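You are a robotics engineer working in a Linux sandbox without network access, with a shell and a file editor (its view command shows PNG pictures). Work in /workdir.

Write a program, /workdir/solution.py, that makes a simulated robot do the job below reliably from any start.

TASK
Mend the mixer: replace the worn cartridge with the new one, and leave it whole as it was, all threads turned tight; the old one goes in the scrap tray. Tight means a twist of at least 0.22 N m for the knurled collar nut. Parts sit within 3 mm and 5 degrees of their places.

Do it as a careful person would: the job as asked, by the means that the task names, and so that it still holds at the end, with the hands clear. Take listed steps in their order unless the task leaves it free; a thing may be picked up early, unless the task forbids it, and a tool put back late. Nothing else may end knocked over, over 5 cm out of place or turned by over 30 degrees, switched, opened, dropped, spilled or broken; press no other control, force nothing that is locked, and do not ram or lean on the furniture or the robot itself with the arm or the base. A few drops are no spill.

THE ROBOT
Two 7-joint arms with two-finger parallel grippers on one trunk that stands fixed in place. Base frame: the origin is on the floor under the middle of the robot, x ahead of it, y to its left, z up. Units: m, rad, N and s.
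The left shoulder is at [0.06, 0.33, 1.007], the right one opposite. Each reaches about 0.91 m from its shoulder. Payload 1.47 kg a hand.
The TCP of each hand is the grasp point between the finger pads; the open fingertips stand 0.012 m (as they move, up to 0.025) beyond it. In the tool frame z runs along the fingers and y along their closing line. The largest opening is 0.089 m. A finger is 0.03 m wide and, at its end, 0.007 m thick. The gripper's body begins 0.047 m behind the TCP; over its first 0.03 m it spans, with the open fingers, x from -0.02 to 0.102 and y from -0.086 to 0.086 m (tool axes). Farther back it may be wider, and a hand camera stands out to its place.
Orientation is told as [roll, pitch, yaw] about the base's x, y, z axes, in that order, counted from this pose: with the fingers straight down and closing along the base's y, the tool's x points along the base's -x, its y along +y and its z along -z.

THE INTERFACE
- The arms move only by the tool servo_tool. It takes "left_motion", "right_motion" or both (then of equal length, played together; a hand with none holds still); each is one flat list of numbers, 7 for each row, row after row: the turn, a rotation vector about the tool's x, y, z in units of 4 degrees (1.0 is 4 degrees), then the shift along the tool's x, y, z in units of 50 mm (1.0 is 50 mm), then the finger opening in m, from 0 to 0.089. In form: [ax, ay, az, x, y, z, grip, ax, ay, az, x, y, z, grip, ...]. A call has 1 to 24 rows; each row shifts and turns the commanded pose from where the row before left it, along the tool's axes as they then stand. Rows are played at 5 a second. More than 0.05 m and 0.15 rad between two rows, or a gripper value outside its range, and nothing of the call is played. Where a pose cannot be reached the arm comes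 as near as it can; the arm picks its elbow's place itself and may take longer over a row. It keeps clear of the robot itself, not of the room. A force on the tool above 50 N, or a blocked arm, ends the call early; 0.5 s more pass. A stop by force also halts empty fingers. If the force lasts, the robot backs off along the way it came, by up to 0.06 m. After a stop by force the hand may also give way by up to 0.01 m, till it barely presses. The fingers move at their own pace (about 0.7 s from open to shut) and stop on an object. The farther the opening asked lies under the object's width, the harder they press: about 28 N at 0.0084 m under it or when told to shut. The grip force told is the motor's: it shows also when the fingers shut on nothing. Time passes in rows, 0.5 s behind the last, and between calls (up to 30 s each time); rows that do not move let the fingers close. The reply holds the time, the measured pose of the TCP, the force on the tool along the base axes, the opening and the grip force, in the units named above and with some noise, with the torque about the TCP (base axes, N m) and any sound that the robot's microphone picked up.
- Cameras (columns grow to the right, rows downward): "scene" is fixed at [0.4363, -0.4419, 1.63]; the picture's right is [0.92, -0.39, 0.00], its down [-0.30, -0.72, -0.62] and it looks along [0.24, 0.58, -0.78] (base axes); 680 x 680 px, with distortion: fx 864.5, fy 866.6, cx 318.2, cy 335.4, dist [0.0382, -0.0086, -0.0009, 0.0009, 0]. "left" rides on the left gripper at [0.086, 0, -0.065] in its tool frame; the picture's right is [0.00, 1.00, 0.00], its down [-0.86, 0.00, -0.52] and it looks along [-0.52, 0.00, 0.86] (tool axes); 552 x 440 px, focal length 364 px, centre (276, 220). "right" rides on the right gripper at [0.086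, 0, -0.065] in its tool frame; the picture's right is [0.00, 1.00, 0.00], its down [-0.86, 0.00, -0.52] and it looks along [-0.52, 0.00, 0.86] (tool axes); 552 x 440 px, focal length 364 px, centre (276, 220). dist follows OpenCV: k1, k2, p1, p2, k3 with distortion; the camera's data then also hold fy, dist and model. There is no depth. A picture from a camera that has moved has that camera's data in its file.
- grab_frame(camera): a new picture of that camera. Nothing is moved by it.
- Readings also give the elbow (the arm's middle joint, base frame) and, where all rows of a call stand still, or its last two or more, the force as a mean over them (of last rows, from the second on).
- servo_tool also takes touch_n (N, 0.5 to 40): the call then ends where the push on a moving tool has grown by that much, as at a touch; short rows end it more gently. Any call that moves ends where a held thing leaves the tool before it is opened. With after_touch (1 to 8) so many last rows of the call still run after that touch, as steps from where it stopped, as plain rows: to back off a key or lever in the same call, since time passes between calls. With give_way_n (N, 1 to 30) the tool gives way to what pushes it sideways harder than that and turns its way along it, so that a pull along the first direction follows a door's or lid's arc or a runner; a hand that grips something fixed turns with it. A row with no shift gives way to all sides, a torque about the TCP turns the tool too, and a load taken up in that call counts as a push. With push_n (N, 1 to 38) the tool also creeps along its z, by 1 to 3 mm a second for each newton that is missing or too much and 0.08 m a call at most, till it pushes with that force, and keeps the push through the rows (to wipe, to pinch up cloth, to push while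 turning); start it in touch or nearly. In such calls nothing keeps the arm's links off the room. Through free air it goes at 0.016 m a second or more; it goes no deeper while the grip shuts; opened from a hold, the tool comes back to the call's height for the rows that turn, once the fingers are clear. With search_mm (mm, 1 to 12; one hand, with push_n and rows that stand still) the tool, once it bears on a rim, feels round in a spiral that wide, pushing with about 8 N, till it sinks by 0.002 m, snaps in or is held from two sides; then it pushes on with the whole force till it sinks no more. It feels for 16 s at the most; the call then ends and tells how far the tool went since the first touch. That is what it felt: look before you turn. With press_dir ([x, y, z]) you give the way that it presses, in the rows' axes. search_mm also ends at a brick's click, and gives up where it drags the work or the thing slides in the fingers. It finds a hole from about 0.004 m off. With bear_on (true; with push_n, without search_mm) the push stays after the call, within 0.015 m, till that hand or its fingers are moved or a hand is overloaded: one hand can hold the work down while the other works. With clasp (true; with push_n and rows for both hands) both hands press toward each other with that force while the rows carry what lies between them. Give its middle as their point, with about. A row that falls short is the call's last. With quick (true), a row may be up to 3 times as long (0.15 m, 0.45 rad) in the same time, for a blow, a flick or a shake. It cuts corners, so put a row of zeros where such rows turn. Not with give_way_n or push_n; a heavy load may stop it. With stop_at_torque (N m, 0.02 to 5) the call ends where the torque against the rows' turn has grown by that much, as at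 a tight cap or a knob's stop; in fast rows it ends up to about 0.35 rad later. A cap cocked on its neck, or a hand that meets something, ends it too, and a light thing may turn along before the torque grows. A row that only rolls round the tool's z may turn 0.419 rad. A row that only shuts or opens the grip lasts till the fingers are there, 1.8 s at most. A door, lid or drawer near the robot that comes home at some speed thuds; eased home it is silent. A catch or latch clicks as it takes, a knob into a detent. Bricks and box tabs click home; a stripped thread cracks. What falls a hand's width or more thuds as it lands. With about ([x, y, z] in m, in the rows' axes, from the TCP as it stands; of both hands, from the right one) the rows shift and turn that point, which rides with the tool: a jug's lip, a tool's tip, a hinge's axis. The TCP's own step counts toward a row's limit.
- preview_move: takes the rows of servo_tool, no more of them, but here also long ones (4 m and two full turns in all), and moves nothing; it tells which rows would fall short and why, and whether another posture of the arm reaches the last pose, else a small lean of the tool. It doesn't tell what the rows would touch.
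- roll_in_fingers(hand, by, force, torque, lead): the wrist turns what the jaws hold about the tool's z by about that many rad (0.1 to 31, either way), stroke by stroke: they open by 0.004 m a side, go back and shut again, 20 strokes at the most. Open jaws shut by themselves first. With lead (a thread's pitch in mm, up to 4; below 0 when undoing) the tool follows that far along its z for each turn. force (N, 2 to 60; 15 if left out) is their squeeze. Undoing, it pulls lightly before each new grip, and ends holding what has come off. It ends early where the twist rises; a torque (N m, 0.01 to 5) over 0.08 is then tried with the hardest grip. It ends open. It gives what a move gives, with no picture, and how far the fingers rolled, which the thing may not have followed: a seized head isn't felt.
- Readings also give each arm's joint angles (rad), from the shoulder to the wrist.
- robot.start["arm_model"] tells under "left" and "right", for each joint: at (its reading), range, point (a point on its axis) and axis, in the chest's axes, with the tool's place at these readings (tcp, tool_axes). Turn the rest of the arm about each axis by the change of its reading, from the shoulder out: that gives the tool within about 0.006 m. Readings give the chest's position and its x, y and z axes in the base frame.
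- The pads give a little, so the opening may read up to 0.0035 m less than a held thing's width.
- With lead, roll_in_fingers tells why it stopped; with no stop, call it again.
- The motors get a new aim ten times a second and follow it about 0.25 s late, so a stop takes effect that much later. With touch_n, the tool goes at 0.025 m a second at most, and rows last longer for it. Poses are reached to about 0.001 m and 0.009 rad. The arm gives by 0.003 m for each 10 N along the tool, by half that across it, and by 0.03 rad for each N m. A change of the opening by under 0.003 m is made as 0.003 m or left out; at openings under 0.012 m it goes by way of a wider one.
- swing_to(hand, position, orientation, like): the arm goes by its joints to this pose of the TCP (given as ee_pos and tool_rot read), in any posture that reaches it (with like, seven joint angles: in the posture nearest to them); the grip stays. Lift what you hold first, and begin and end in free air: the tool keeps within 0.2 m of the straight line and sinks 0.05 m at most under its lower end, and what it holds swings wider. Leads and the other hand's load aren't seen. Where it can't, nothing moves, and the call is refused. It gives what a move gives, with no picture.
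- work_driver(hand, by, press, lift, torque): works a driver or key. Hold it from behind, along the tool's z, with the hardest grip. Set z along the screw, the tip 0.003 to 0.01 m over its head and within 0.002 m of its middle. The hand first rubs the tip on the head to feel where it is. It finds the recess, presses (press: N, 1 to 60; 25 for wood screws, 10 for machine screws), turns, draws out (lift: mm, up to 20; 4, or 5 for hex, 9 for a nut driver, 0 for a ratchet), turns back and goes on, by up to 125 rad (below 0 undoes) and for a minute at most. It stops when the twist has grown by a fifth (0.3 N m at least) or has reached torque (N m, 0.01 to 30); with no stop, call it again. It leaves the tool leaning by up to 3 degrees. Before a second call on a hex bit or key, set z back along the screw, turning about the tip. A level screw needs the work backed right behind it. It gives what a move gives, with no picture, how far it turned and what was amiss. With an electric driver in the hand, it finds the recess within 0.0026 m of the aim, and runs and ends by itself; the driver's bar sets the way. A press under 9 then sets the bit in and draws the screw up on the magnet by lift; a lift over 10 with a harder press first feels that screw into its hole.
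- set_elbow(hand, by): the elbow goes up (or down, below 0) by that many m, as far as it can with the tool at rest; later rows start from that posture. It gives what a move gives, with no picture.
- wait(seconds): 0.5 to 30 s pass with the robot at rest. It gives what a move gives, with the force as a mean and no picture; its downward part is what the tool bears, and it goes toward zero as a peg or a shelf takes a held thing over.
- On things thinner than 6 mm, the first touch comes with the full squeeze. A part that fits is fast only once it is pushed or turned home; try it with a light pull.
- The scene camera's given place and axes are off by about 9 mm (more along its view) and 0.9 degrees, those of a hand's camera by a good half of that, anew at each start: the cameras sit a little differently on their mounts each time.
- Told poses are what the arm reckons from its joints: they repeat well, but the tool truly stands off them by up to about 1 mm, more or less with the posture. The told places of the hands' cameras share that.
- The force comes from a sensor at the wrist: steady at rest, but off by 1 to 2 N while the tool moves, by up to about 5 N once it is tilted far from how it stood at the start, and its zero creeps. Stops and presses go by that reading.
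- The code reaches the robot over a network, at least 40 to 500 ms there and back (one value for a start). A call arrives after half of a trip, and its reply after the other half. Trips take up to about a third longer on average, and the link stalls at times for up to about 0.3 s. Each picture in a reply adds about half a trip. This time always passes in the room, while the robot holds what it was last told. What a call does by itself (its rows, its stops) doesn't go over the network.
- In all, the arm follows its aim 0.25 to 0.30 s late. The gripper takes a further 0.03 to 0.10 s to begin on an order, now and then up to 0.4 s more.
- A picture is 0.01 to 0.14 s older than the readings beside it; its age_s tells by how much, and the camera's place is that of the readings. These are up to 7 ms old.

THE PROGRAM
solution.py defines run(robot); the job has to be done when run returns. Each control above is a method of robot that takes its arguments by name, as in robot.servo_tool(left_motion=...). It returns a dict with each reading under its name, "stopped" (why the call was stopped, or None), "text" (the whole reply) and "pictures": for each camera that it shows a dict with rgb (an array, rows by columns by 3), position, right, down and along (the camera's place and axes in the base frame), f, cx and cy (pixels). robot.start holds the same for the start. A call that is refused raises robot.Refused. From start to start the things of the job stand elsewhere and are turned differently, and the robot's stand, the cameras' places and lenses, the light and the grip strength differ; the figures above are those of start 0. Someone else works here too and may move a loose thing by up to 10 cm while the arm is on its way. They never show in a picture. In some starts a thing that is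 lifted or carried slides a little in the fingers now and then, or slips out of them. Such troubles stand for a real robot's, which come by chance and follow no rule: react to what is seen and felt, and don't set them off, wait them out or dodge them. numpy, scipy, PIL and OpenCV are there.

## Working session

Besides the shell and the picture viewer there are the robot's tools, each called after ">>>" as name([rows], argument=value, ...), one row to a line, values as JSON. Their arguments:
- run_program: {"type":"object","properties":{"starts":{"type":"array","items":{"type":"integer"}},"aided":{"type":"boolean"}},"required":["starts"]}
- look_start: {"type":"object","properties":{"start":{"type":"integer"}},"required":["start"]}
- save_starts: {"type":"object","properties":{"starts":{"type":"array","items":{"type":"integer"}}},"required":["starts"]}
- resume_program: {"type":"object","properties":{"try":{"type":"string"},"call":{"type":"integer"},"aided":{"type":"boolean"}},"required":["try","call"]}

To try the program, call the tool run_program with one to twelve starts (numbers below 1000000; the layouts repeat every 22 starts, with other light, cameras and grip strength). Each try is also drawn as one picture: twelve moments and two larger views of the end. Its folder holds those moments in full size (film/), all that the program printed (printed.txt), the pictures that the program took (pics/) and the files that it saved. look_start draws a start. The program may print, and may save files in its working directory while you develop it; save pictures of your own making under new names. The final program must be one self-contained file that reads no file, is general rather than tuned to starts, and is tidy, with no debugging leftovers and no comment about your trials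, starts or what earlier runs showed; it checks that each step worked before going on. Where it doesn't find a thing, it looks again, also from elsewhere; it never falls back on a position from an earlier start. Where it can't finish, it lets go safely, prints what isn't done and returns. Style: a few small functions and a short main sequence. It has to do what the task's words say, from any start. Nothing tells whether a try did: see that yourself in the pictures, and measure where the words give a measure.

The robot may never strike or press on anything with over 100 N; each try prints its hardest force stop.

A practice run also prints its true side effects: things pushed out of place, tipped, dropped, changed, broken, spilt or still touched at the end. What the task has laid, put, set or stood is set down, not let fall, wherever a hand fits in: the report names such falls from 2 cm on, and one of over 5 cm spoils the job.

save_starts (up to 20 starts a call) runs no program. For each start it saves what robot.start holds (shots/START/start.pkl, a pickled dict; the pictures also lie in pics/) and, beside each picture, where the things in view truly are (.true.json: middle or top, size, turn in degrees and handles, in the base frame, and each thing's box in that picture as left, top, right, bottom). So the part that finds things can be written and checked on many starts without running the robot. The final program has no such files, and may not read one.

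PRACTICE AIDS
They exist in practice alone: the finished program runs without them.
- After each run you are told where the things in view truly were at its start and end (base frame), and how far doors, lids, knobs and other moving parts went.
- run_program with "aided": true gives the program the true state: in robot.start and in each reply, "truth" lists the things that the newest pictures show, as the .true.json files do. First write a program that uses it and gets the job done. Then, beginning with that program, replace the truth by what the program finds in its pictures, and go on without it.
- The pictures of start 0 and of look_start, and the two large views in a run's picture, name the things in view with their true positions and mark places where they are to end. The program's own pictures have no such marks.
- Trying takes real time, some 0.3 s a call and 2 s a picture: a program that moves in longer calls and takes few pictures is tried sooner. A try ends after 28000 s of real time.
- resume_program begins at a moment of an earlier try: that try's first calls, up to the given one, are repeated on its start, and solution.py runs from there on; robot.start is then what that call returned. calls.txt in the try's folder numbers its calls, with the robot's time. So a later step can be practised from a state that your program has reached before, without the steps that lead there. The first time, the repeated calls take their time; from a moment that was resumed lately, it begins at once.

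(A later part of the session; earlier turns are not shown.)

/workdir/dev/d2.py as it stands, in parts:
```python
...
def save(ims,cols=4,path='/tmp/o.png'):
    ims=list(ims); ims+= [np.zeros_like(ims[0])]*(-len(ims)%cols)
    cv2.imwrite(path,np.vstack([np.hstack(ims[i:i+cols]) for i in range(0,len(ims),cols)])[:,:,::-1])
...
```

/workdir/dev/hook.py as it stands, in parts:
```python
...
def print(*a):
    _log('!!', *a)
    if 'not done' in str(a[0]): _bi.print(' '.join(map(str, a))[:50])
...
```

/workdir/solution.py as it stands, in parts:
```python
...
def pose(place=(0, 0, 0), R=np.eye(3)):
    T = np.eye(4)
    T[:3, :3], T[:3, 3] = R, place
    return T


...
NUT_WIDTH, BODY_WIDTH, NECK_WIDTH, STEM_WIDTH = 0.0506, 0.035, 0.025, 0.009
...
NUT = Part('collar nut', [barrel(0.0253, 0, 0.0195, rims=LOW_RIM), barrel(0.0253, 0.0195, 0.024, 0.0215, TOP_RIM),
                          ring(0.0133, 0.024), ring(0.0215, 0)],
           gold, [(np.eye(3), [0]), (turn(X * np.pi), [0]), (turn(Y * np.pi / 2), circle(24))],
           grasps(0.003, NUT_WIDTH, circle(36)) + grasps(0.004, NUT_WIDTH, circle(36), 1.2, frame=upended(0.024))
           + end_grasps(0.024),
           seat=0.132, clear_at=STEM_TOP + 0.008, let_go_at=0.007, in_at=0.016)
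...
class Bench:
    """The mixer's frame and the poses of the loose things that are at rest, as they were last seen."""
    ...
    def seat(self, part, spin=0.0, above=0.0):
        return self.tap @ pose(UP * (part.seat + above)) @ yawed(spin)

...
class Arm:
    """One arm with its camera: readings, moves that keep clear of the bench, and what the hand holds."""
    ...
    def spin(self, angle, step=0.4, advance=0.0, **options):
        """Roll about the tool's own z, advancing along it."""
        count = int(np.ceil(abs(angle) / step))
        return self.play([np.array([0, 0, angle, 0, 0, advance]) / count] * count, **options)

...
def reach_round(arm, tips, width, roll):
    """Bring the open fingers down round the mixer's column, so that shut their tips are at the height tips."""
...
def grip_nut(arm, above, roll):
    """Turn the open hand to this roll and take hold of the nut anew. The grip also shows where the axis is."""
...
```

>>> run_program(starts=[200,201,202,203,204,205,206,207,208,209,210,211])

```text
start 200: the program ran to its end; ended at 745 s after 474 calls; force stops 0; side effects: none; picture: runs/049_start200/film.png
truly, at the start (base frame, m): new cartridge middle [0.681, 0.233, 0.789], turned 108.0 degrees; knurled collar nut middle [0.68, 0.07, 0.884], turned -90.0 degrees; tap lever middle [0.644, 0.07, 0.921], turned -90.0 degrees; scrap tray inside top [0.755, -0.162, 0.756], turned -90.0 degrees
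truly, at the end (base frame, m): knurled collar nut middle [0.68, 0.07, 0.885], turned 175.0 degrees; tap lever middle [0.644, 0.069, 0.921], turned -88.0 degrees; worn cartridge middle [0.759, -0.164, 0.793], turned -105.0 degrees; scrap tray inside top [0.755, -0.162, 0.756], turned -90.0 degrees
the mixer is mended

start 201: the program ran to its end; ended at 1008 s after 616 calls; force stops 0; side effects: none; picture: runs/049_start201/film.png
truly, at the start (base frame, m): new cartridge middle [0.572, 0.121, 0.777], turned 122.0 degrees; knurled collar nut middle [0.68, 0.07, 0.884], turned -90.0 degrees; tap lever middle [0.644, 0.07, 0.921], turned -90.0 degrees; scrap tray inside top [0.755, -0.162, 0.756], turned -90.0 degrees
truly, at the end (base frame, m): knurled collar nut middle [0.68, 0.07, 0.885], turned 119.0 degrees; tap lever middle [0.644, 0.069, 0.921], turned -88.0 degrees; worn cartridge middle [0.757, -0.164, 0.793], turned -104.0 degrees; scrap tray inside top [0.755, -0.162, 0.756], turned -90.0 degrees
the collar nut slipped out of the fingers
the mixer is mended

start 202: the program ran to its end; ended at 865 s after 479 calls; force stops 0; side effects: none; picture: runs/049_start202/film.png
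truly, at the start (base frame, m): new cartridge middle [0.561, 0.371, 0.757], turned 94.0 degrees; knurled collar nut middle [0.68, 0.12, 0.884], turned -90.0 degrees; tap lever middle [0.644, 0.12, 0.921], turned -90.0 degrees; scrap tray inside top [0.755, -0.112, 0.756], turned -90.0 degrees
truly, at the end (base frame, m): knurled collar nut middle [0.681, 0.12, 0.885], turned 172.0 degrees; tap lever middle [0.645, 0.119, 0.921], turned -88.0 degrees; worn cartridge middle [0.757, -0.112, 0.793], turned -120.0 degrees; scrap tray inside top [0.755, -0.112, 0.756], turned -90.0 degrees
the mixer is mended

start 203: the program ran to its end; ended at 845 s after 471 calls; force stops 0; side effects: none; picture: runs/049_start203/film.png
truly, at the start (base frame, m): new cartridge middle [0.57, 0.207, 0.777], turned 88.0 degrees; knurled collar nut middle [0.68, 0.07, 0.884], turned -90.0 degrees; tap lever middle [0.644, 0.07, 0.921], turned -90.0 degrees; scrap tray inside top [0.755, -0.162, 0.756], turned -90.0 degrees
truly, at the end (base frame, m): knurled collar nut middle [0.68, 0.07, 0.885], turned 172.0 degrees; tap lever middle [0.645, 0.071, 0.921], turned -91.0 degrees; worn cartridge middle [0.759, -0.162, 0.793], turned -105.0 degrees; scrap tray inside top [0.755, -0.162, 0.756], turned -90.0 degrees
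the mixer is mended

start 204: the program ran to its end; ended at 743 s after 470 calls; force stops 0; side effects: none; picture: runs/049_start204/film.png
truly, at the start (base frame, m): new cartridge middle [0.574, 0.312, 0.757], turned 79.0 degrees; knurled collar nut middle [0.68, 0.07, 0.884], turned -90.0 degrees; tap lever middle [0.644, 0.07, 0.921], turned -90.0 degrees; scrap tray inside top [0.755, -0.162, 0.756], turned -90.0 degrees
truly, at the end (base frame, m): knurled collar nut middle [0.68, 0.07, 0.885], turned 177.0 degrees; tap lever middle [0.644, 0.07, 0.921], turned -89.0 degrees; worn cartridge middle [0.756, -0.161, 0.793], turned -90.0 degrees; scrap tray inside top [0.755, -0.162, 0.756], turned -90.0 degrees
the collar nut slipped out of the fingers
the mixer is mended

start 205: the program ran to its end; ended at 1014 s after 643 calls; force stops 0; side effects: none; picture: runs/049_start205/film.png
truly, at the start (base frame, m): new cartridge middle [0.579, 0.266, 0.777], turned 152.0 degrees; knurled collar nut middle [0.68, 0.12, 0.884], turned -90.0 degrees; tap lever middle [0.644, 0.12, 0.921], turned -90.0 degrees; scrap tray inside top [0.755, -0.112, 0.756], turned -90.0 degrees
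truly, at the end (base frame, m): knurled collar nut middle [0.68, 0.12, 0.885], turned -59.0 degrees; tap lever middle [0.645, 0.12, 0.921], turned -89.0 degrees; worn cartridge middle [0.755, -0.112, 0.793], turned -120.0 degrees; scrap tray inside top [0.755, -0.112, 0.756], turned -90.0 degrees
truly, parts that move: laser bracket slides from 0 (shut) to 160 (open) mm: -0 at the start, -0 to -0 on the way, -0 at the end
the new cartridge slipped out of the fingers
the new cartridge slipped out of the fingers
the mixer is mended

start 206: the program ran to its end; ended at 1039 s after 671 calls; force stops 0; side effects: none; picture: runs/049_start206/film.png
truly, at the start (base frame, m): new cartridge middle [0.576, 0.379, 0.757], turned -79.0 degrees; knurled collar nut middle [0.68, 0.17, 0.884], turned -90.0 degrees; tap lever middle [0.644, 0.17, 0.921], turned -90.0 degrees; scrap tray inside top [0.755, -0.062, 0.756], turned -90.0 degrees
truly, at the end (base frame, m): knurled collar nut middle [0.68, 0.17, 0.885], turned -63.0 degrees; tap lever middle [0.644, 0.171, 0.921], turned -91.0 degrees; worn cartridge middle [0.755, -0.062, 0.793], turned -30.0 degrees; scrap tray inside top [0.755, -0.062, 0.756], turned -90.0 degrees
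truly, parts that move: laser bracket slides from 0 (shut) to 160 (open) mm: -0 at the start, -0 to -0 on the way, -0 at the end
the collar nut slipped out of the fingers
the mixer is mended

start 207: the program ran to its end; ended at 759 s after 479 calls; force stops 0; side effects: none; picture: runs/049_start207/film.png
truly, at the start (base frame, m): new cartridge middle [0.585, 0.43, 0.777], turned -129.0 degrees; knurled collar nut middle [0.68, 0.17, 0.884], turned -90.0 degrees; tap lever middle [0.644, 0.17, 0.921], turned -90.0 degrees; scrap tray inside top [0.755, -0.062, 0.756], turned -90.0 degrees
truly, at the end (base frame, m): knurled collar nut middle [0.681, 0.17, 0.885], turned 171.0 degrees; tap lever middle [0.645, 0.169, 0.921], turned -89.0 degrees; worn cartridge middle [0.756, -0.062, 0.793], turned -29.0 degrees; scrap tray inside top [0.755, -0.062, 0.756], turned -90.0 degrees
the mixer is mended

start 208: the program ran to its end; ended at 704 s after 475 calls; force stops 0; side effects: none; picture: runs/049_start208/film.png
truly, at the start (base frame, m): new cartridge middle [0.672, 0.337, 0.789], turned -8.0 degrees; knurled collar nut middle [0.68, 0.17, 0.884], turned -90.0 degrees; tap lever middle [0.644, 0.17, 0.921], turned -90.0 degrees; scrap tray inside top [0.755, -0.062, 0.756], turned -90.0 degrees
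truly, at the end (base frame, m): knurled collar nut middle [0.68, 0.17, 0.885], turned 172.0 degrees; tap lever middle [0.644, 0.169, 0.921], turned -89.0 degrees; worn cartridge middle [0.756, -0.062, 0.793], turned -30.0 degrees; scrap tray inside top [0.755, -0.062, 0.756], turned -90.0 degrees
the mixer is mended

start 209: the program ran to its end; ended at 853 s after 460 calls; force stops 0; side effects: none; picture: runs/049_start209/film.png
truly, at the start (base frame, m): new cartridge middle [0.569, 0.224, 0.777], turned 163.0 degrees; knurled collar nut middle [0.68, 0.07, 0.884], turned -90.0 degrees; tap lever middle [0.644, 0.07, 0.921], turned -90.0 degrees; scrap tray inside top [0.755, -0.162, 0.756], turned -90.0 degrees
truly, at the end (base frame, m): knurled collar nut middle [0.68, 0.07, 0.885], turned 180.0 degrees; tap lever middle [0.644, 0.071, 0.921], turned -92.0 degrees; worn cartridge middle [0.758, -0.161, 0.793], turned -105.0 degrees; scrap tray inside top [0.755, -0.162, 0.756], turned -90.0 degrees
the mixer is mended

start 210: the program ran to its end; ended at 918 s after 571 calls; force stops 0; side effects: none; picture: runs/049_start210/film.png
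truly, at the start (base frame, m): new cartridge middle [0.729, 0.241, 0.789], turned 138.0 degrees; knurled collar nut middle [0.68, 0.07, 0.884], turned -90.0 degrees; tap lever middle [0.644, 0.07, 0.921], turned -90.0 degrees; scrap tray inside top [0.755, -0.162, 0.756], turned -90.0 degrees
truly, at the end (base frame, m): knurled collar nut middle [0.681, 0.07, 0.885], turned 176.0 degrees; tap lever middle [0.645, 0.069, 0.921], turned -88.0 degrees; worn cartridge middle [0.755, -0.159, 0.792], turned -120.0 degrees; scrap tray inside top [0.755, -0.162, 0.756], turned -90.0 degrees
truly, parts that move: laser bracket slides from 0 (shut) to 160 (open) mm: -0 at the start, -0 to -0 on the way, -0 at the end
the worn cartridge slipped out of the fingers
the worn cartridge is no longer where it was
the worn cartridge is no longer where it was
the mixer is mended

start 211: the program ran to its end; ended at 774 s after 480 calls; force stops 0; side effects: none; picture: runs/049_start211/film.png
truly, at the start (base frame, m): new cartridge middle [0.578, 0.287, 0.777], turned -109.0 degrees; knurled collar nut middle [0.68, 0.07, 0.884], turned -90.0 degrees; tap lever middle [0.644, 0.07, 0.921], turned -90.0 degrees; scrap tray inside top [0.755, -0.162, 0.756], turned -90.0 degrees
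truly, at the end (base frame, m): knurled collar nut middle [0.681, 0.07, 0.885], turned 41.0 degrees; tap lever middle [0.645, 0.07, 0.921], turned -90.0 degrees; worn cartridge middle [0.755, -0.16, 0.793], turned -90.0 degrees; scrap tray inside top [0.755, -0.162, 0.756], turned -90.0 degrees
the mixer is mended
```

```bash
cd /workdir; ls runs/049_start211 runs/049_start211/film | tr '\n' ' '; echo; tail -105 runs/049_start211/calls.txt | cut -c1-110 | head -75; cat dev/window.py | head -40
```

```text
runs/049_start211: calls.txt film film.png pics printed.txt solution.py  runs/049_start211/film: 00_0s.png 01_32s.png 02_73s.png 03_97s.png 04_145s.png 05_180s.png 06_254s.png 07_317s.png 08_442s.png 09_544s.png 10_711s.png 11_774s.png 
376 631.1 s servo_tool
377 632.0 s servo_tool
378 632.8 s servo_tool
379 633.7 s servo_tool
380 634.6 s servo_tool
381 635.4 s servo_tool
382 636.3 s servo_tool
383 637.2 s servo_tool
384 638.1 s servo_tool
385 639.0 s servo_tool
386 639.8 s servo_tool
387 640.7 s servo_tool
388 641.6 s servo_tool
389 642.5 s servo_tool
390 643.3 s servo_tool
391 645.8 s servo_tool
392 646.7 s servo_tool
393 647.6 s servo_tool
394 648.5 s servo_tool
395 649.4 s servo_tool
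396 650.2 s servo_tool
397 651.1 s servo_tool
398 652.0 s servo_tool
399 652.9 s servo_tool
400 653.7 s servo_tool
401 654.6 s servo_tool
402 655.5 s servo_tool
403 656.4 s servo_tool
404 657.3 s servo_tool
405 658.1 s servo_tool
406 659.2 s servo_tool
407 660.1 s servo_tool
408 660.9 s servo_tool
409 661.8 s servo_tool
410 662.6 s servo_tool
411 663.5 s servo_tool
412 664.6 s servo_tool
413 666.4 s servo_tool
414 667.7 s servo_tool
415 669.0 s servo_tool
416 670.0 s servo_tool
417 670.8 s servo_tool
418 671.8 s servo_tool
419 674.8 s servo_tool
420 676.2 s servo_tool
421 678.7 s servo_tool
422 680.0 s servo_tool
423 680.9 s servo_tool
424 681.0 s grab_frame
425 685.4 s servo_tool
426 686.2 s servo_tool
427 686.4 s grab_frame
428 692.9 s servo_tool
429 694.8 s servo_tool
430 695.7 s servo_tool
431 695.9 s grab_frame
432 697.3 s servo_tool
433 698.2 s servo_tool
434 701.1 s servo_tool
435 702.3 s servo_tool
436 703.9 s servo_tool
437 705.2 s servo_tool
438 707.5 s servo_tool
439 708.8 s servo_tool
440 710.2 s servo_tool
441 711.1 s servo_tool
442 711.2 s grab_frame
443 717.2 s servo_tool
444 718.5 s servo_tool
445 719.4 s servo_tool
446 719.6 s grab_frame
447 721.0 s servo_tool
448 721.9 s servo_tool
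449 722.8 s servo_tool
450 723.6 s servo_tool

_seats = seats; _W = []
def seats(bench, part):
    if part is NUT and not _W:
        if NUT in bench.places:
            off = np.radians(_TR['knurled collar nut']['yaw']) - bearing(bench.places[NUT][:3, 0])
            want = [156, 146, 131][int(bench.tap[0, 3] * 1e6) % 3]
            _log('want', want)
            _ST['goal'] = [bench.seat(NUT, np.radians(want) - off - bearing(bench.tap[:3, 0]), part.let_go_at)]
        else:
            _W.append(1)
        return _ST['goal']
    return _seats(bench, part)
```

View /workdir/runs/049_start211/film.png

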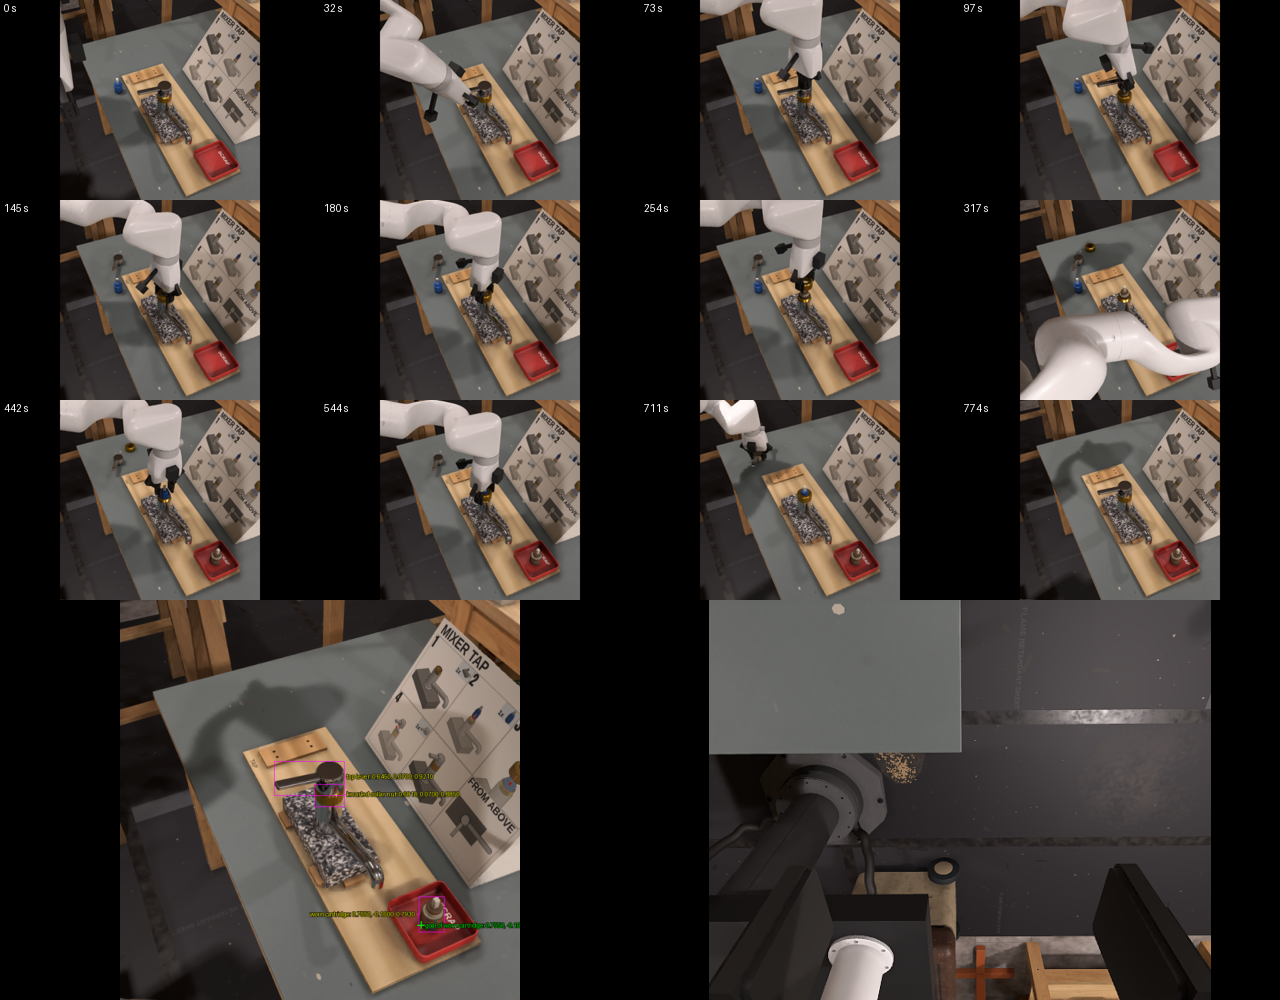

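```bash
cd /workdir; cp solution.py dev/final_v1.py; md5sum solution.py; cat > dev/measure.py <<'E'


def run(robot):
    import builtins
    bench = Bench(1.007)
    left = Arm(robot, 'left', bench)
    bench.tap = pose([0.6803, _Y, 0.74])
    bench.places = {NUT: bench.seat(NUT)}
    left.grip = left.gap
    reach_round(left, NUT.seat + 0.004, NUT_WIDTH, 0.0)
    grip_nut(left, 0.001, 1.2)
    def yaw():
        r = robot.grab_frame(camera='left')
        return [t['yaw'] for t in r['truth'] if 'nut' in t['name']]
    out = [f'zero {left.torque[2]:.2f} yaw {yaw()} on:']
    for _ in range(14):
        left.spin(0.01); out.append(f'{left.torque[2]:.2f}')
        if left.torque[2] > 0.3: break
    out.append(f'yaw {yaw()} back:')
    for i in range(32):
        left.spin(-0.01 if i < 14 else -0.04); out.append(f'{left.torque[2]:.2f}')
        if i in (13, 22): out.append(f'yaw{yaw()}')
    out.append(f'yaw {yaw()}')
    builtins.print(*out)
_Y = 0.07
E
cat src/[a-g]_*.py dev/measure.py > solution.py; grep -n "grab_frame" runs/049_start200/calls.txt | tail -14 | tr '\n' ' '
```

```text
98a803e75c20a76bac7822e41fa3efc6  solution.py
274:274 449.8 s grab_frame 288:288 467.6 s grab_frame 292:292 476.9 s grab_frame 296:296 484.1 s grab_frame 417:417 650.9 s grab_frame 420:420 656.3 s grab_frame 424:424 666.1 s grab_frame 438:438 683.8 s grab_frame 442:442 692.4 s grab_frame 447:447 699.2 s grab_frame 453:453 706.1 s grab_frame 456:456 713.3 s grab_frame 469:469 732.7 s grab_frame 472:472 737.2 s grab_frame 
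```

>>> resume_program(try="runs/049_start211", call=420, aided=true)

```text
start 211: the program ran to its end; ended at 726 s after 52 calls; force stops 0; side effects: tap collar is still touched; picture: runs/050_start211/film.png
truly, at the start (base frame, m): new cartridge middle [0.578, 0.287, 0.777], turned -109.0 degrees; knurled collar nut middle [0.68, 0.07, 0.884], turned -90.0 degrees; tap lever middle [0.644, 0.07, 0.921], turned -90.0 degrees; scrap tray inside top [0.755, -0.162, 0.756], turned -90.0 degrees
truly, at the end (base frame, m): new cartridge middle [0.68, 0.07, 0.889], turned 91.0 degrees; knurled collar nut middle [0.68, 0.07, 0.885], turned 89.0 degrees; tap lever middle [0.62, 0.429, 0.762], turned -32.0 degrees; worn cartridge middle [0.755, -0.16, 0.793], turned -90.0 degrees; scrap tray inside top [0.755, -0.162, 0.756], turned -90.0 degrees; mixer tap middle [0.68, 0.027, 0.819], turned -90.0 degrees; tap kit board middle [0.715, 0.07, 0.751], turned -90.0 degrees; scrap tray middle [0.755, -0.162, 0.766], turned -90.0 degrees; tap leaflet middle [0.967, 0.079, 0.873], turned -93.0 degrees
zero 0.03 yaw [41.0] on: 0.25 0.50 yaw [41.0] back: 0.31 0.04 -0.27 -0.28 -0.28 -0.26 -0.27 -0.28 -0.27 -0.25 -0.27 -0.28 -0.25 -0.27 yaw[47.0] -0.24 -0.21 -0.17 -0.17 -0.13 -0.11 -0.08 -0.04 -0.03 yaw[69.0] -0.01 -0.02 0.04 -0.02 0.00 -0.01 0.05 0.05 0.02 yaw [89.0]
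```

>>> resume_program(try="runs/049_start200", call=413, aided=true)

```text
start 200: the program ran to its end; ended at 697 s after 54 calls; force stops 0; side effects: tap collar is still touched; picture: runs/051_start200/film.png
truly, at the start (base frame, m): new cartridge middle [0.681, 0.233, 0.789], turned 108.0 degrees; knurled collar nut middle [0.68, 0.07, 0.884], turned -90.0 degrees; tap lever middle [0.644, 0.07, 0.921], turned -90.0 degrees; scrap tray inside top [0.755, -0.162, 0.756], turned -90.0 degrees
truly, at the end (base frame, m): new cartridge middle [0.68, 0.07, 0.889], turned 91.0 degrees; knurled collar nut middle [0.68, 0.07, 0.885], turned -137.0 degrees; tap lever middle [0.618, 0.43, 0.762], turned -31.0 degrees; worn cartridge middle [0.759, -0.164, 0.793], turned -105.0 degrees; scrap tray inside top [0.755, -0.162, 0.756], turned -90.0 degrees; mixer tap middle [0.68, 0.026, 0.819], turned -90.0 degrees; tap kit board middle [0.715, 0.07, 0.751], turned -90.0 degrees; scrap tray middle [0.755, -0.162, 0.766], turned -90.0 degrees; tap leaflet middle [0.97, 0.053, 0.873], turned -88.0 degrees
zero 0.02 yaw [175.0] on: 0.27 0.48 yaw [175.0] back: 0.30 -0.20 -0.29 -0.29 -0.29 -0.29 -0.29 -0.29 -0.29 -0.28 -0.29 -0.29 -0.29 -0.29 yaw[-179.0] -0.25 -0.22 -0.20 -0.17 -0.03 0.00 -0.03 -0.02 -0.02 yaw[-158.0] 0.00 0.02 -0.02 -0.03 -0.03 0.03 0.00 -0.01 -0.02 yaw [-137.0]
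```

```bash
cd /workdir; dev/build final; md5sum solution.py; grep -h "key_in" runs/04[48]*/log.txt | sed 's/.*\], \(-\?[0-9]*\)\.0, .*/\1/' | tr '\n' ' '; grep -h -m1 "worn" runs/048*/log.txt | cut -c1-70 | head -4; ls runs/049_start211/pics | wc -l
```

```text
1783 solution.py
98a803e75c20a76bac7822e41fa3efc6  solution.py
91 89 92 91 -91 92 -91 -90 90 -89 92 -91 -90 90 91 -90 89 -91 89 92 -90 91 -90 71 survey[8] tap [0.6792 0.0696 0.739 ] -0.0 mount [-8.1 -2.4 -0.3 -3.
59 survey[8] tap [0.6806 0.1197 0.7388] -0.1 mount [-4.2  6.9 -3.3  7.
59 survey[8] tap [0.6795 0.0706 0.7384] -0.1 mount [-4.6  3.1 -5.2  0.
66 survey[8] tap [0.6798 0.0708 0.7387] -0.0 mount [ 2.1 -1.1  5.8 -6.
96
```

>>> run_program(starts=[212,213,214,215,216,217,218,219,220,221,222,223])

```text
start 212: the program ran to its end; ended at 977 s after 618 calls; force stops 0; side effects: none; picture: runs/052_start212/film.png
truly, at the start (base frame, m): new cartridge middle [0.643, 0.214, 0.789], turned 135.0 degrees; knurled collar nut middle [0.68, 0.07, 0.884], turned -90.0 degrees; tap lever middle [0.644, 0.07, 0.921], turned -90.0 degrees; scrap tray inside top [0.755, -0.162, 0.756], turned -90.0 degrees
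truly, at the end (base frame, m): knurled collar nut middle [0.681, 0.071, 0.885], turned -4.0 degrees; tap lever middle [0.645, 0.07, 0.921], turned -90.0 degrees; worn cartridge middle [0.759, -0.163, 0.793], turned -105.0 degrees; scrap tray inside top [0.755, -0.162, 0.756], turned -90.0 degrees
the mixer is mended

start 213: the program ran to its end; ended at 908 s after 489 calls; force stops 0; side effects: none; picture: runs/052_start213/film.png
truly, at the start (base frame, m): new cartridge middle [0.578, 0.28, 0.777], turned -140.0 degrees; knurled collar nut middle [0.68, 0.17, 0.884], turned -90.0 degrees; tap lever middle [0.644, 0.17, 0.921], turned -90.0 degrees; scrap tray inside top [0.755, -0.062, 0.756], turned -90.0 degrees; scrap tray middle [0.755, -0.062, 0.766], turned -90.0 degrees; mixer tap middle [0.68, 0.126, 0.819], turned -90.0 degrees
truly, at the end (base frame, m): knurled collar nut middle [0.68, 0.17, 0.885], turned 171.0 degrees; tap lever middle [0.644, 0.17, 0.921], turned -90.0 degrees; worn cartridge middle [0.755, -0.061, 0.793], turned -30.0 degrees; scrap tray inside top [0.755, -0.062, 0.756], turned -90.0 degrees
the lever is no longer where it was
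the mixer is mended

start 214: the program ran to its end; ended at 731 s after 469 calls; force stops 0; side effects: none; picture: runs/052_start214/film.png
truly, at the start (base frame, m): new cartridge middle [0.59, 0.311, 0.777], turned -139.0 degrees; knurled collar nut middle [0.68, 0.07, 0.884], turned -90.0 degrees; tap lever middle [0.644, 0.07, 0.921], turned -90.0 degrees; scrap tray inside top [0.755, -0.162, 0.756], turned -90.0 degrees
truly, at the end (base frame, m): knurled collar nut middle [0.68, 0.07, 0.885], turned 174.0 degrees; tap lever middle [0.644, 0.071, 0.921], turned -92.0 degrees; worn cartridge middle [0.76, -0.162, 0.793], turned -105.0 degrees; scrap tray inside top [0.755, -0.162, 0.756], turned -90.0 degrees
the mixer is mended

start 215: the program ran to its end; ended at 741 s after 481 calls; force stops 0; side effects: none; picture: runs/052_start215/film.png
truly, at the start (base frame, m): new cartridge middle [0.718, 0.207, 0.789], turned 62.0 degrees; knurled collar nut middle [0.68, 0.07, 0.884], turned -90.0 degrees; tap lever middle [0.644, 0.07, 0.921], turned -90.0 degrees; scrap tray inside top [0.755, -0.162, 0.756], turned -90.0 degrees
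truly, at the end (base frame, m): knurled collar nut middle [0.68, 0.07, 0.885], turned 174.0 degrees; tap lever middle [0.644, 0.069, 0.921], turned -89.0 degrees; worn cartridge middle [0.756, -0.16, 0.793], turned -105.0 degrees; scrap tray inside top [0.755, -0.162, 0.756], turned -90.0 degrees
truly, parts that move: laser bracket slides from 0 (shut) to 160 (open) mm: -0 at the start, -0 to -0 on the way, -0 at the end
the mixer is mended

start 216: the program ran to its end; ended at 749 s after 485 calls; force stops 0; side effects: none; picture: runs/052_start216/film.png
truly, at the start (base frame, m): new cartridge middle [0.659, 0.219, 0.789], turned -127.0 degrees; knurled collar nut middle [0.68, 0.07, 0.884], turned -90.0 degrees; tap lever middle [0.644, 0.07, 0.921], turned -90.0 degrees; scrap tray inside top [0.755, -0.162, 0.756], turned -90.0 degrees
truly, at the end (base frame, m): knurled collar nut middle [0.681, 0.07, 0.885], turned 173.0 degrees; tap lever middle [0.645, 0.069, 0.921], turned -89.0 degrees; worn cartridge middle [0.758, -0.163, 0.793], turned -90.0 degrees; scrap tray inside top [0.755, -0.162, 0.756], turned -90.0 degrees
the mixer is mended

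start 217: the program ran to its end; ended at 817 s after 487 calls; force stops 0; side effects: none; picture: runs/052_start217/film.png
truly, at the start (base frame, m): new cartridge middle [0.561, 0.283, 0.757], turned -93.0 degrees; knurled collar nut middle [0.68, 0.07, 0.884], turned -90.0 degrees; tap lever middle [0.644, 0.07, 0.921], turned -90.0 degrees; scrap tray inside top [0.755, -0.162, 0.756], turned -90.0 degrees
truly, at the end (base frame, m): knurled collar nut middle [0.681, 0.07, 0.885], turned 173.0 degrees; tap lever middle [0.645, 0.07, 0.921], turned -90.0 degrees; worn cartridge middle [0.76, -0.163, 0.793], turned -90.0 degrees; scrap tray inside top [0.755, -0.162, 0.756], turned -90.0 degrees
the mixer is mended

start 218: the program ran to its end; ended at 785 s after 460 calls; force stops 0; side effects: none; picture: runs/052_start218/film.png
truly, at the start (base frame, m): new cartridge middle [0.569, 0.221, 0.777], turned 58.0 degrees; knurled collar nut middle [0.68, 0.07, 0.884], turned -90.0 degrees; tap lever middle [0.644, 0.07, 0.921], turned -90.0 degrees; scrap tray inside top [0.755, -0.162, 0.756], turned -90.0 degrees
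truly, at the end (base frame, m): knurled collar nut middle [0.68, 0.07, 0.885], turned 174.0 degrees; tap lever middle [0.644, 0.069, 0.921], turned -89.0 degrees; worn cartridge middle [0.756, -0.163, 0.793], turned -105.0 degrees; scrap tray inside top [0.755, -0.162, 0.756], turned -90.0 degrees
the mixer is mended

start 219: the program ran to its end; ended at 756 s after 479 calls; force stops 0; side effects: none; picture: runs/052_start219/film.png
truly, at the start (base frame, m): new cartridge middle [0.627, 0.232, 0.789], turned 93.0 degrees; knurled collar nut middle [0.68, 0.07, 0.884], turned -90.0 degrees; tap lever middle [0.644, 0.07, 0.921], turned -90.0 degrees; scrap tray inside top [0.755, -0.162, 0.756], turned -90.0 degrees
truly, at the end (base frame, m): knurled collar nut middle [0.68, 0.07, 0.885], turned -179.0 degrees; tap lever middle [0.644, 0.069, 0.921], turned -88.0 degrees
the fingers closed to 0 mm instead of 51 mm
the mixer is mended

start 220: the program ran to its end; ended at 753 s after 484 calls; force stops 0; side effects: none; picture: runs/052_start220/film.png
truly, at the start (base frame, m): new cartridge middle [0.575, 0.206, 0.777], turned -23.0 degrees; knurled collar nut middle [0.68, 0.12, 0.884], turned -90.0 degrees; tap lever middle [0.644, 0.12, 0.921], turned -90.0 degrees; scrap tray inside top [0.755, -0.112, 0.756], turned -90.0 degrees
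truly, at the end (base frame, m): knurled collar nut middle [0.68, 0.12, 0.885], turned 164.0 degrees; tap lever middle [0.644, 0.119, 0.921], turned -88.0 degrees; worn cartridge middle [0.755, -0.113, 0.793], turned -120.0 degrees; scrap tray inside top [0.755, -0.112, 0.756], turned -90.0 degrees
the mixer is mended

start 221: the program ran to its end; ended at 942 s after 580 calls; force stops 0; side effects: none; picture: runs/052_start221/film.png
truly, at the start (base frame, m): new cartridge middle [0.556, 0.276, 0.758], turned -93.0 degrees; knurled collar nut middle [0.68, 0.07, 0.884], turned -90.0 degrees; tap lever middle [0.644, 0.07, 0.921], turned -90.0 degrees; scrap tray inside top [0.755, -0.162, 0.756], turned -90.0 degrees
truly, at the end (base frame, m): knurled collar nut middle [0.68, 0.07, 0.885], turned 1.0 degrees; tap lever middle [0.644, 0.069, 0.921], turned -89.0 degrees; worn cartridge middle [0.757, -0.161, 0.793], turned -89.0 degrees; scrap tray inside top [0.755, -0.162, 0.756], turned -90.0 degrees
the mixer is mended

start 222: the program ran to its end; ended at 711 s after 465 calls; force stops 0; side effects: none; picture: runs/052_start222/film.png
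truly, at the start (base frame, m): new cartridge middle [0.681, 0.233, 0.789], turned 108.0 degrees; knurled collar nut middle [0.68, 0.07, 0.884], turned -90.0 degrees; tap lever middle [0.644, 0.07, 0.921], turned -90.0 degrees; scrap tray inside top [0.755, -0.162, 0.756], turned -90.0 degrees
truly, at the end (base frame, m): knurled collar nut middle [0.68, 0.07, 0.885], turned 173.0 degrees; tap lever middle [0.644, 0.069, 0.921], turned -89.0 degrees; worn cartridge middle [0.759, -0.162, 0.793], turned -90.0 degrees; scrap tray inside top [0.755, -0.162, 0.756], turned -90.0 degrees
the mixer is mended

start 223: the program ran to its end; ended at 1042 s after 584 calls; force stops 0; side effects: none; picture: runs/052_start223/film.png
truly, at the start (base frame, m): new cartridge middle [0.572, 0.121, 0.777], turned 122.0 degrees; knurled collar nut middle [0.68, 0.07, 0.884], turned -90.0 degrees; tap lever middle [0.644, 0.07, 0.921], turned -90.0 degrees; scrap tray inside top [0.755, -0.162, 0.756], turned -90.0 degrees
truly, at the end (base frame, m): knurled collar nut middle [0.68, 0.07, 0.885], turned 112.0 degrees; tap lever middle [0.644, 0.07, 0.921], turned -89.0 degrees; worn cartridge middle [0.759, -0.162, 0.793], turned -90.0 degrees; scrap tray inside top [0.755, -0.162, 0.756], turned -90.0 degrees
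the new cartridge slipped out of the fingers
the lever does not sit as it did
the lever does not sit as it did
the mixer is mended
```

View /workdir/runs/052_start219/film.png

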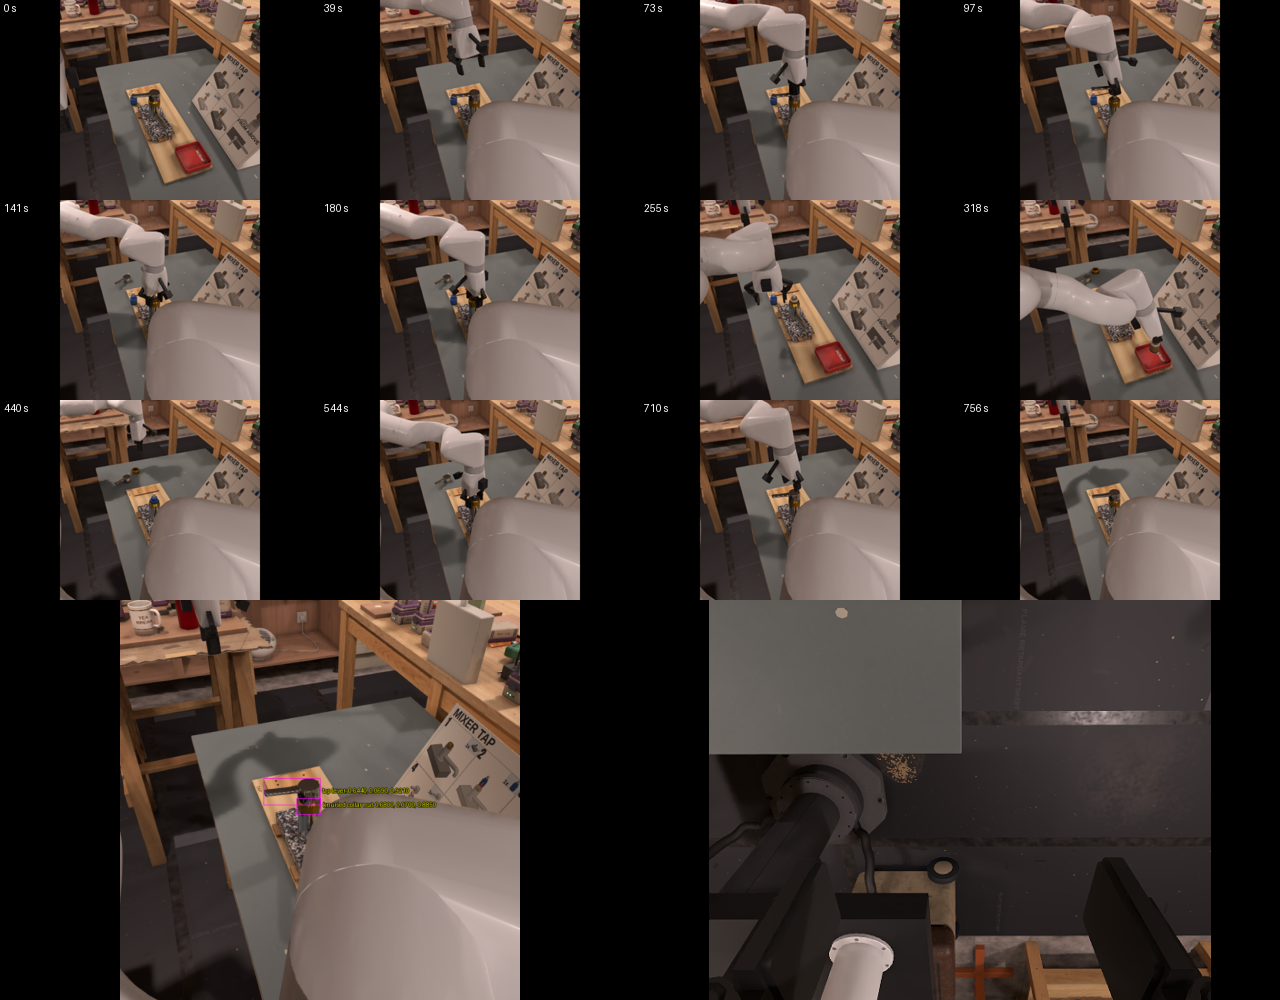

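```bash
cd /workdir; grep "grab_frame" runs/052_start220/calls.txt | tail -13 | cut -d' ' -f1 | tr '\n' ' '; echo; grep -v "servo_tool\|grab_frame" runs/052_start219/calls.txt | tr '\n' ';'; echo; ls runs/052_start219/pics | grep png | tr '\n' ' '; ls runs/052_start219/film
```

```text
292 296 302 431 434 437 449 453 460 466 469 479 482 
2 3.9 s swing_to;4 8.2 s swing_to;148 260.5 s set_elbow;
000_left.png 000_right.png 000_scene.png 008_left.png 012_left.png 017_left.png 021_left.png 025_left.png 029_left.png 032_left.png 036_left.png 040_left.png 066_left.png 071_left.png 078_left.png 085_left.png 162_left.png 166_left.png 171_left.png 180_right.png 183_right.png 187_right.png 190_right.png 195_right.png 217_right.png 226_right.png 230_right.png 242_left.png 245_left.png 248_left.png 260_left.png 263_left.png 270_left.png 305_left.png 308_left.png 311_left.png 326_left.png 329_left.png 332_left.png 344_left.png 348_left.png 352_left.png 468_left.png 471_left.png 474_left.png 486_left.png 490_left.png 493_left.png 500_left.png 507_left.png 510_left.png 523_left.png 526_left.png 00_0s.png
01_39s.png
02_73s.png
03_97s.png
04_141s.png
05_180s.png
06_255s.png
07_318s.png
08_440s.png
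09_544s.png
10_710s.png
11_756s.png
```

```bash
cd /workdir; python3 - <<'E'
from PIL import Image, ImageDraw
n=['230_right','305_left','308_left','311_left','326_left','332_left']
M=Image.new('RGB',(3*414,2*330))
for i,k in enumerate(n):
    im=Image.open(f'runs/052_start219/pics/{k}.png').convert('RGB').resize((414,330));ImageDraw.Draw(im).text((4,4),k,fill='yellow');M.paste(im,(414*(i%3),330*(i//3)))
M.save('/tmp/m219.png')
E
sed -i 's/^_Y = .*/_Y = 0.12/' dev/measure.py; cat src/[a-g]_*.py dev/measure.py > solution.py
```

```text
(no output)
```

View /tmp/m219.png

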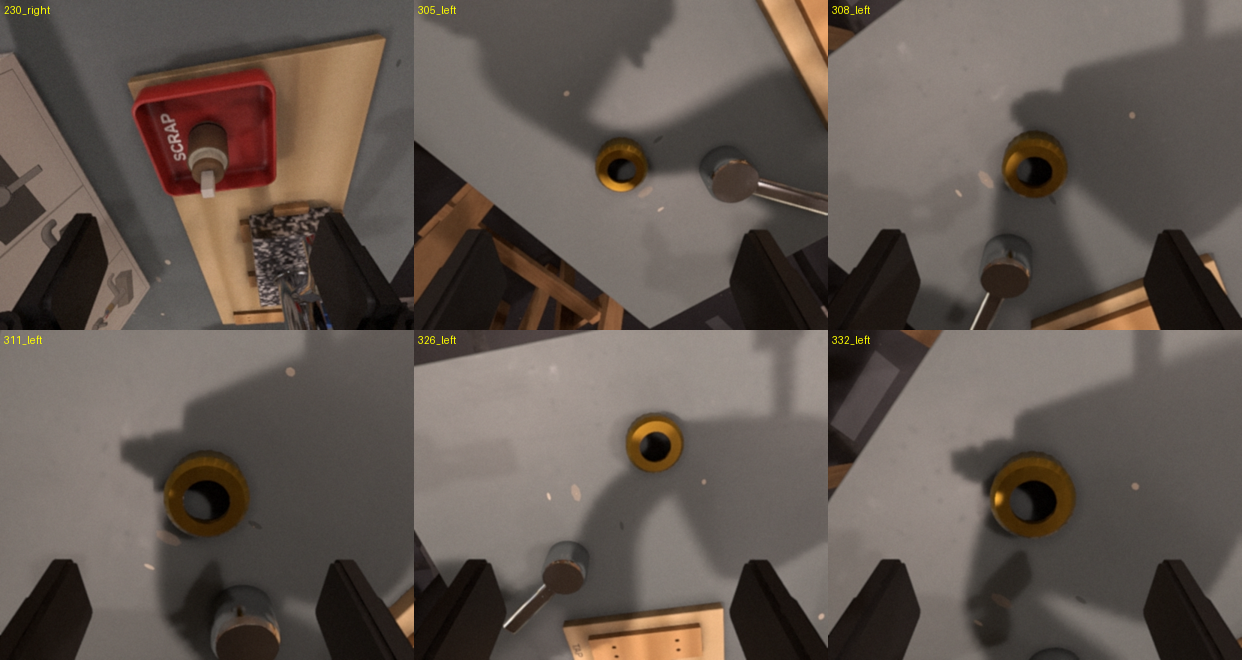

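>>> resume_program(try="runs/052_start220", call=427, aided=true)

```text
start 220: the program ran to its end; ended at 722 s after 59 calls; force stops 0; side effects: tap collar is still touched; picture: runs/053_start220/film.png
truly, at the start (base frame, m): new cartridge middle [0.575, 0.206, 0.777], turned -23.0 degrees; knurled collar nut middle [0.68, 0.12, 0.884], turned -90.0 degrees; tap lever middle [0.644, 0.12, 0.921], turned -90.0 degrees; scrap tray inside top [0.755, -0.112, 0.756], turned -90.0 degrees
truly, at the end (base frame, m): new cartridge middle [0.68, 0.12, 0.889], turned -91.0 degrees; knurled collar nut middle [0.68, 0.12, 0.885], turned -147.0 degrees; tap lever middle [0.621, 0.48, 0.762], turned -59.0 degrees; mixer tap middle [0.68, 0.077, 0.819], turned -90.0 degrees; tap kit board middle [0.715, 0.12, 0.751], turned -90.0 degrees; tap leaflet middle [1.009, 0.139, 0.873], turned -83.0 degrees
zero 0.01 yaw [164.0] on: 0.26 0.28 0.29 0.27 0.19 0.20 0.20 0.17 0.18 0.23 0.42 yaw [164.0] back: 0.30 0.04 -0.21 -0.29 -0.29 -0.29 -0.29 -0.27 -0.29 -0.29 -0.28 -0.29 -0.30 -0.29 yaw[171.0] -0.26 -0.24 -0.20 -0.18 -0.15 -0.12 -0.10 -0.07 -0.04 yaw[-168.0] -0.02 -0.03 -0.01 -0.03 -0.03 -0.03 0.01 -0.03 -0.02 yaw [-147.0]
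```

```bash
cd /workdir; dev/build final; md5sum solution.py dev/final_v1.py
```

```text
1783 solution.py
98a803e75c20a76bac7822e41fa3efc6  solution.py
98a803e75c20a76bac7822e41fa3efc6  dev/final_v1.py
```

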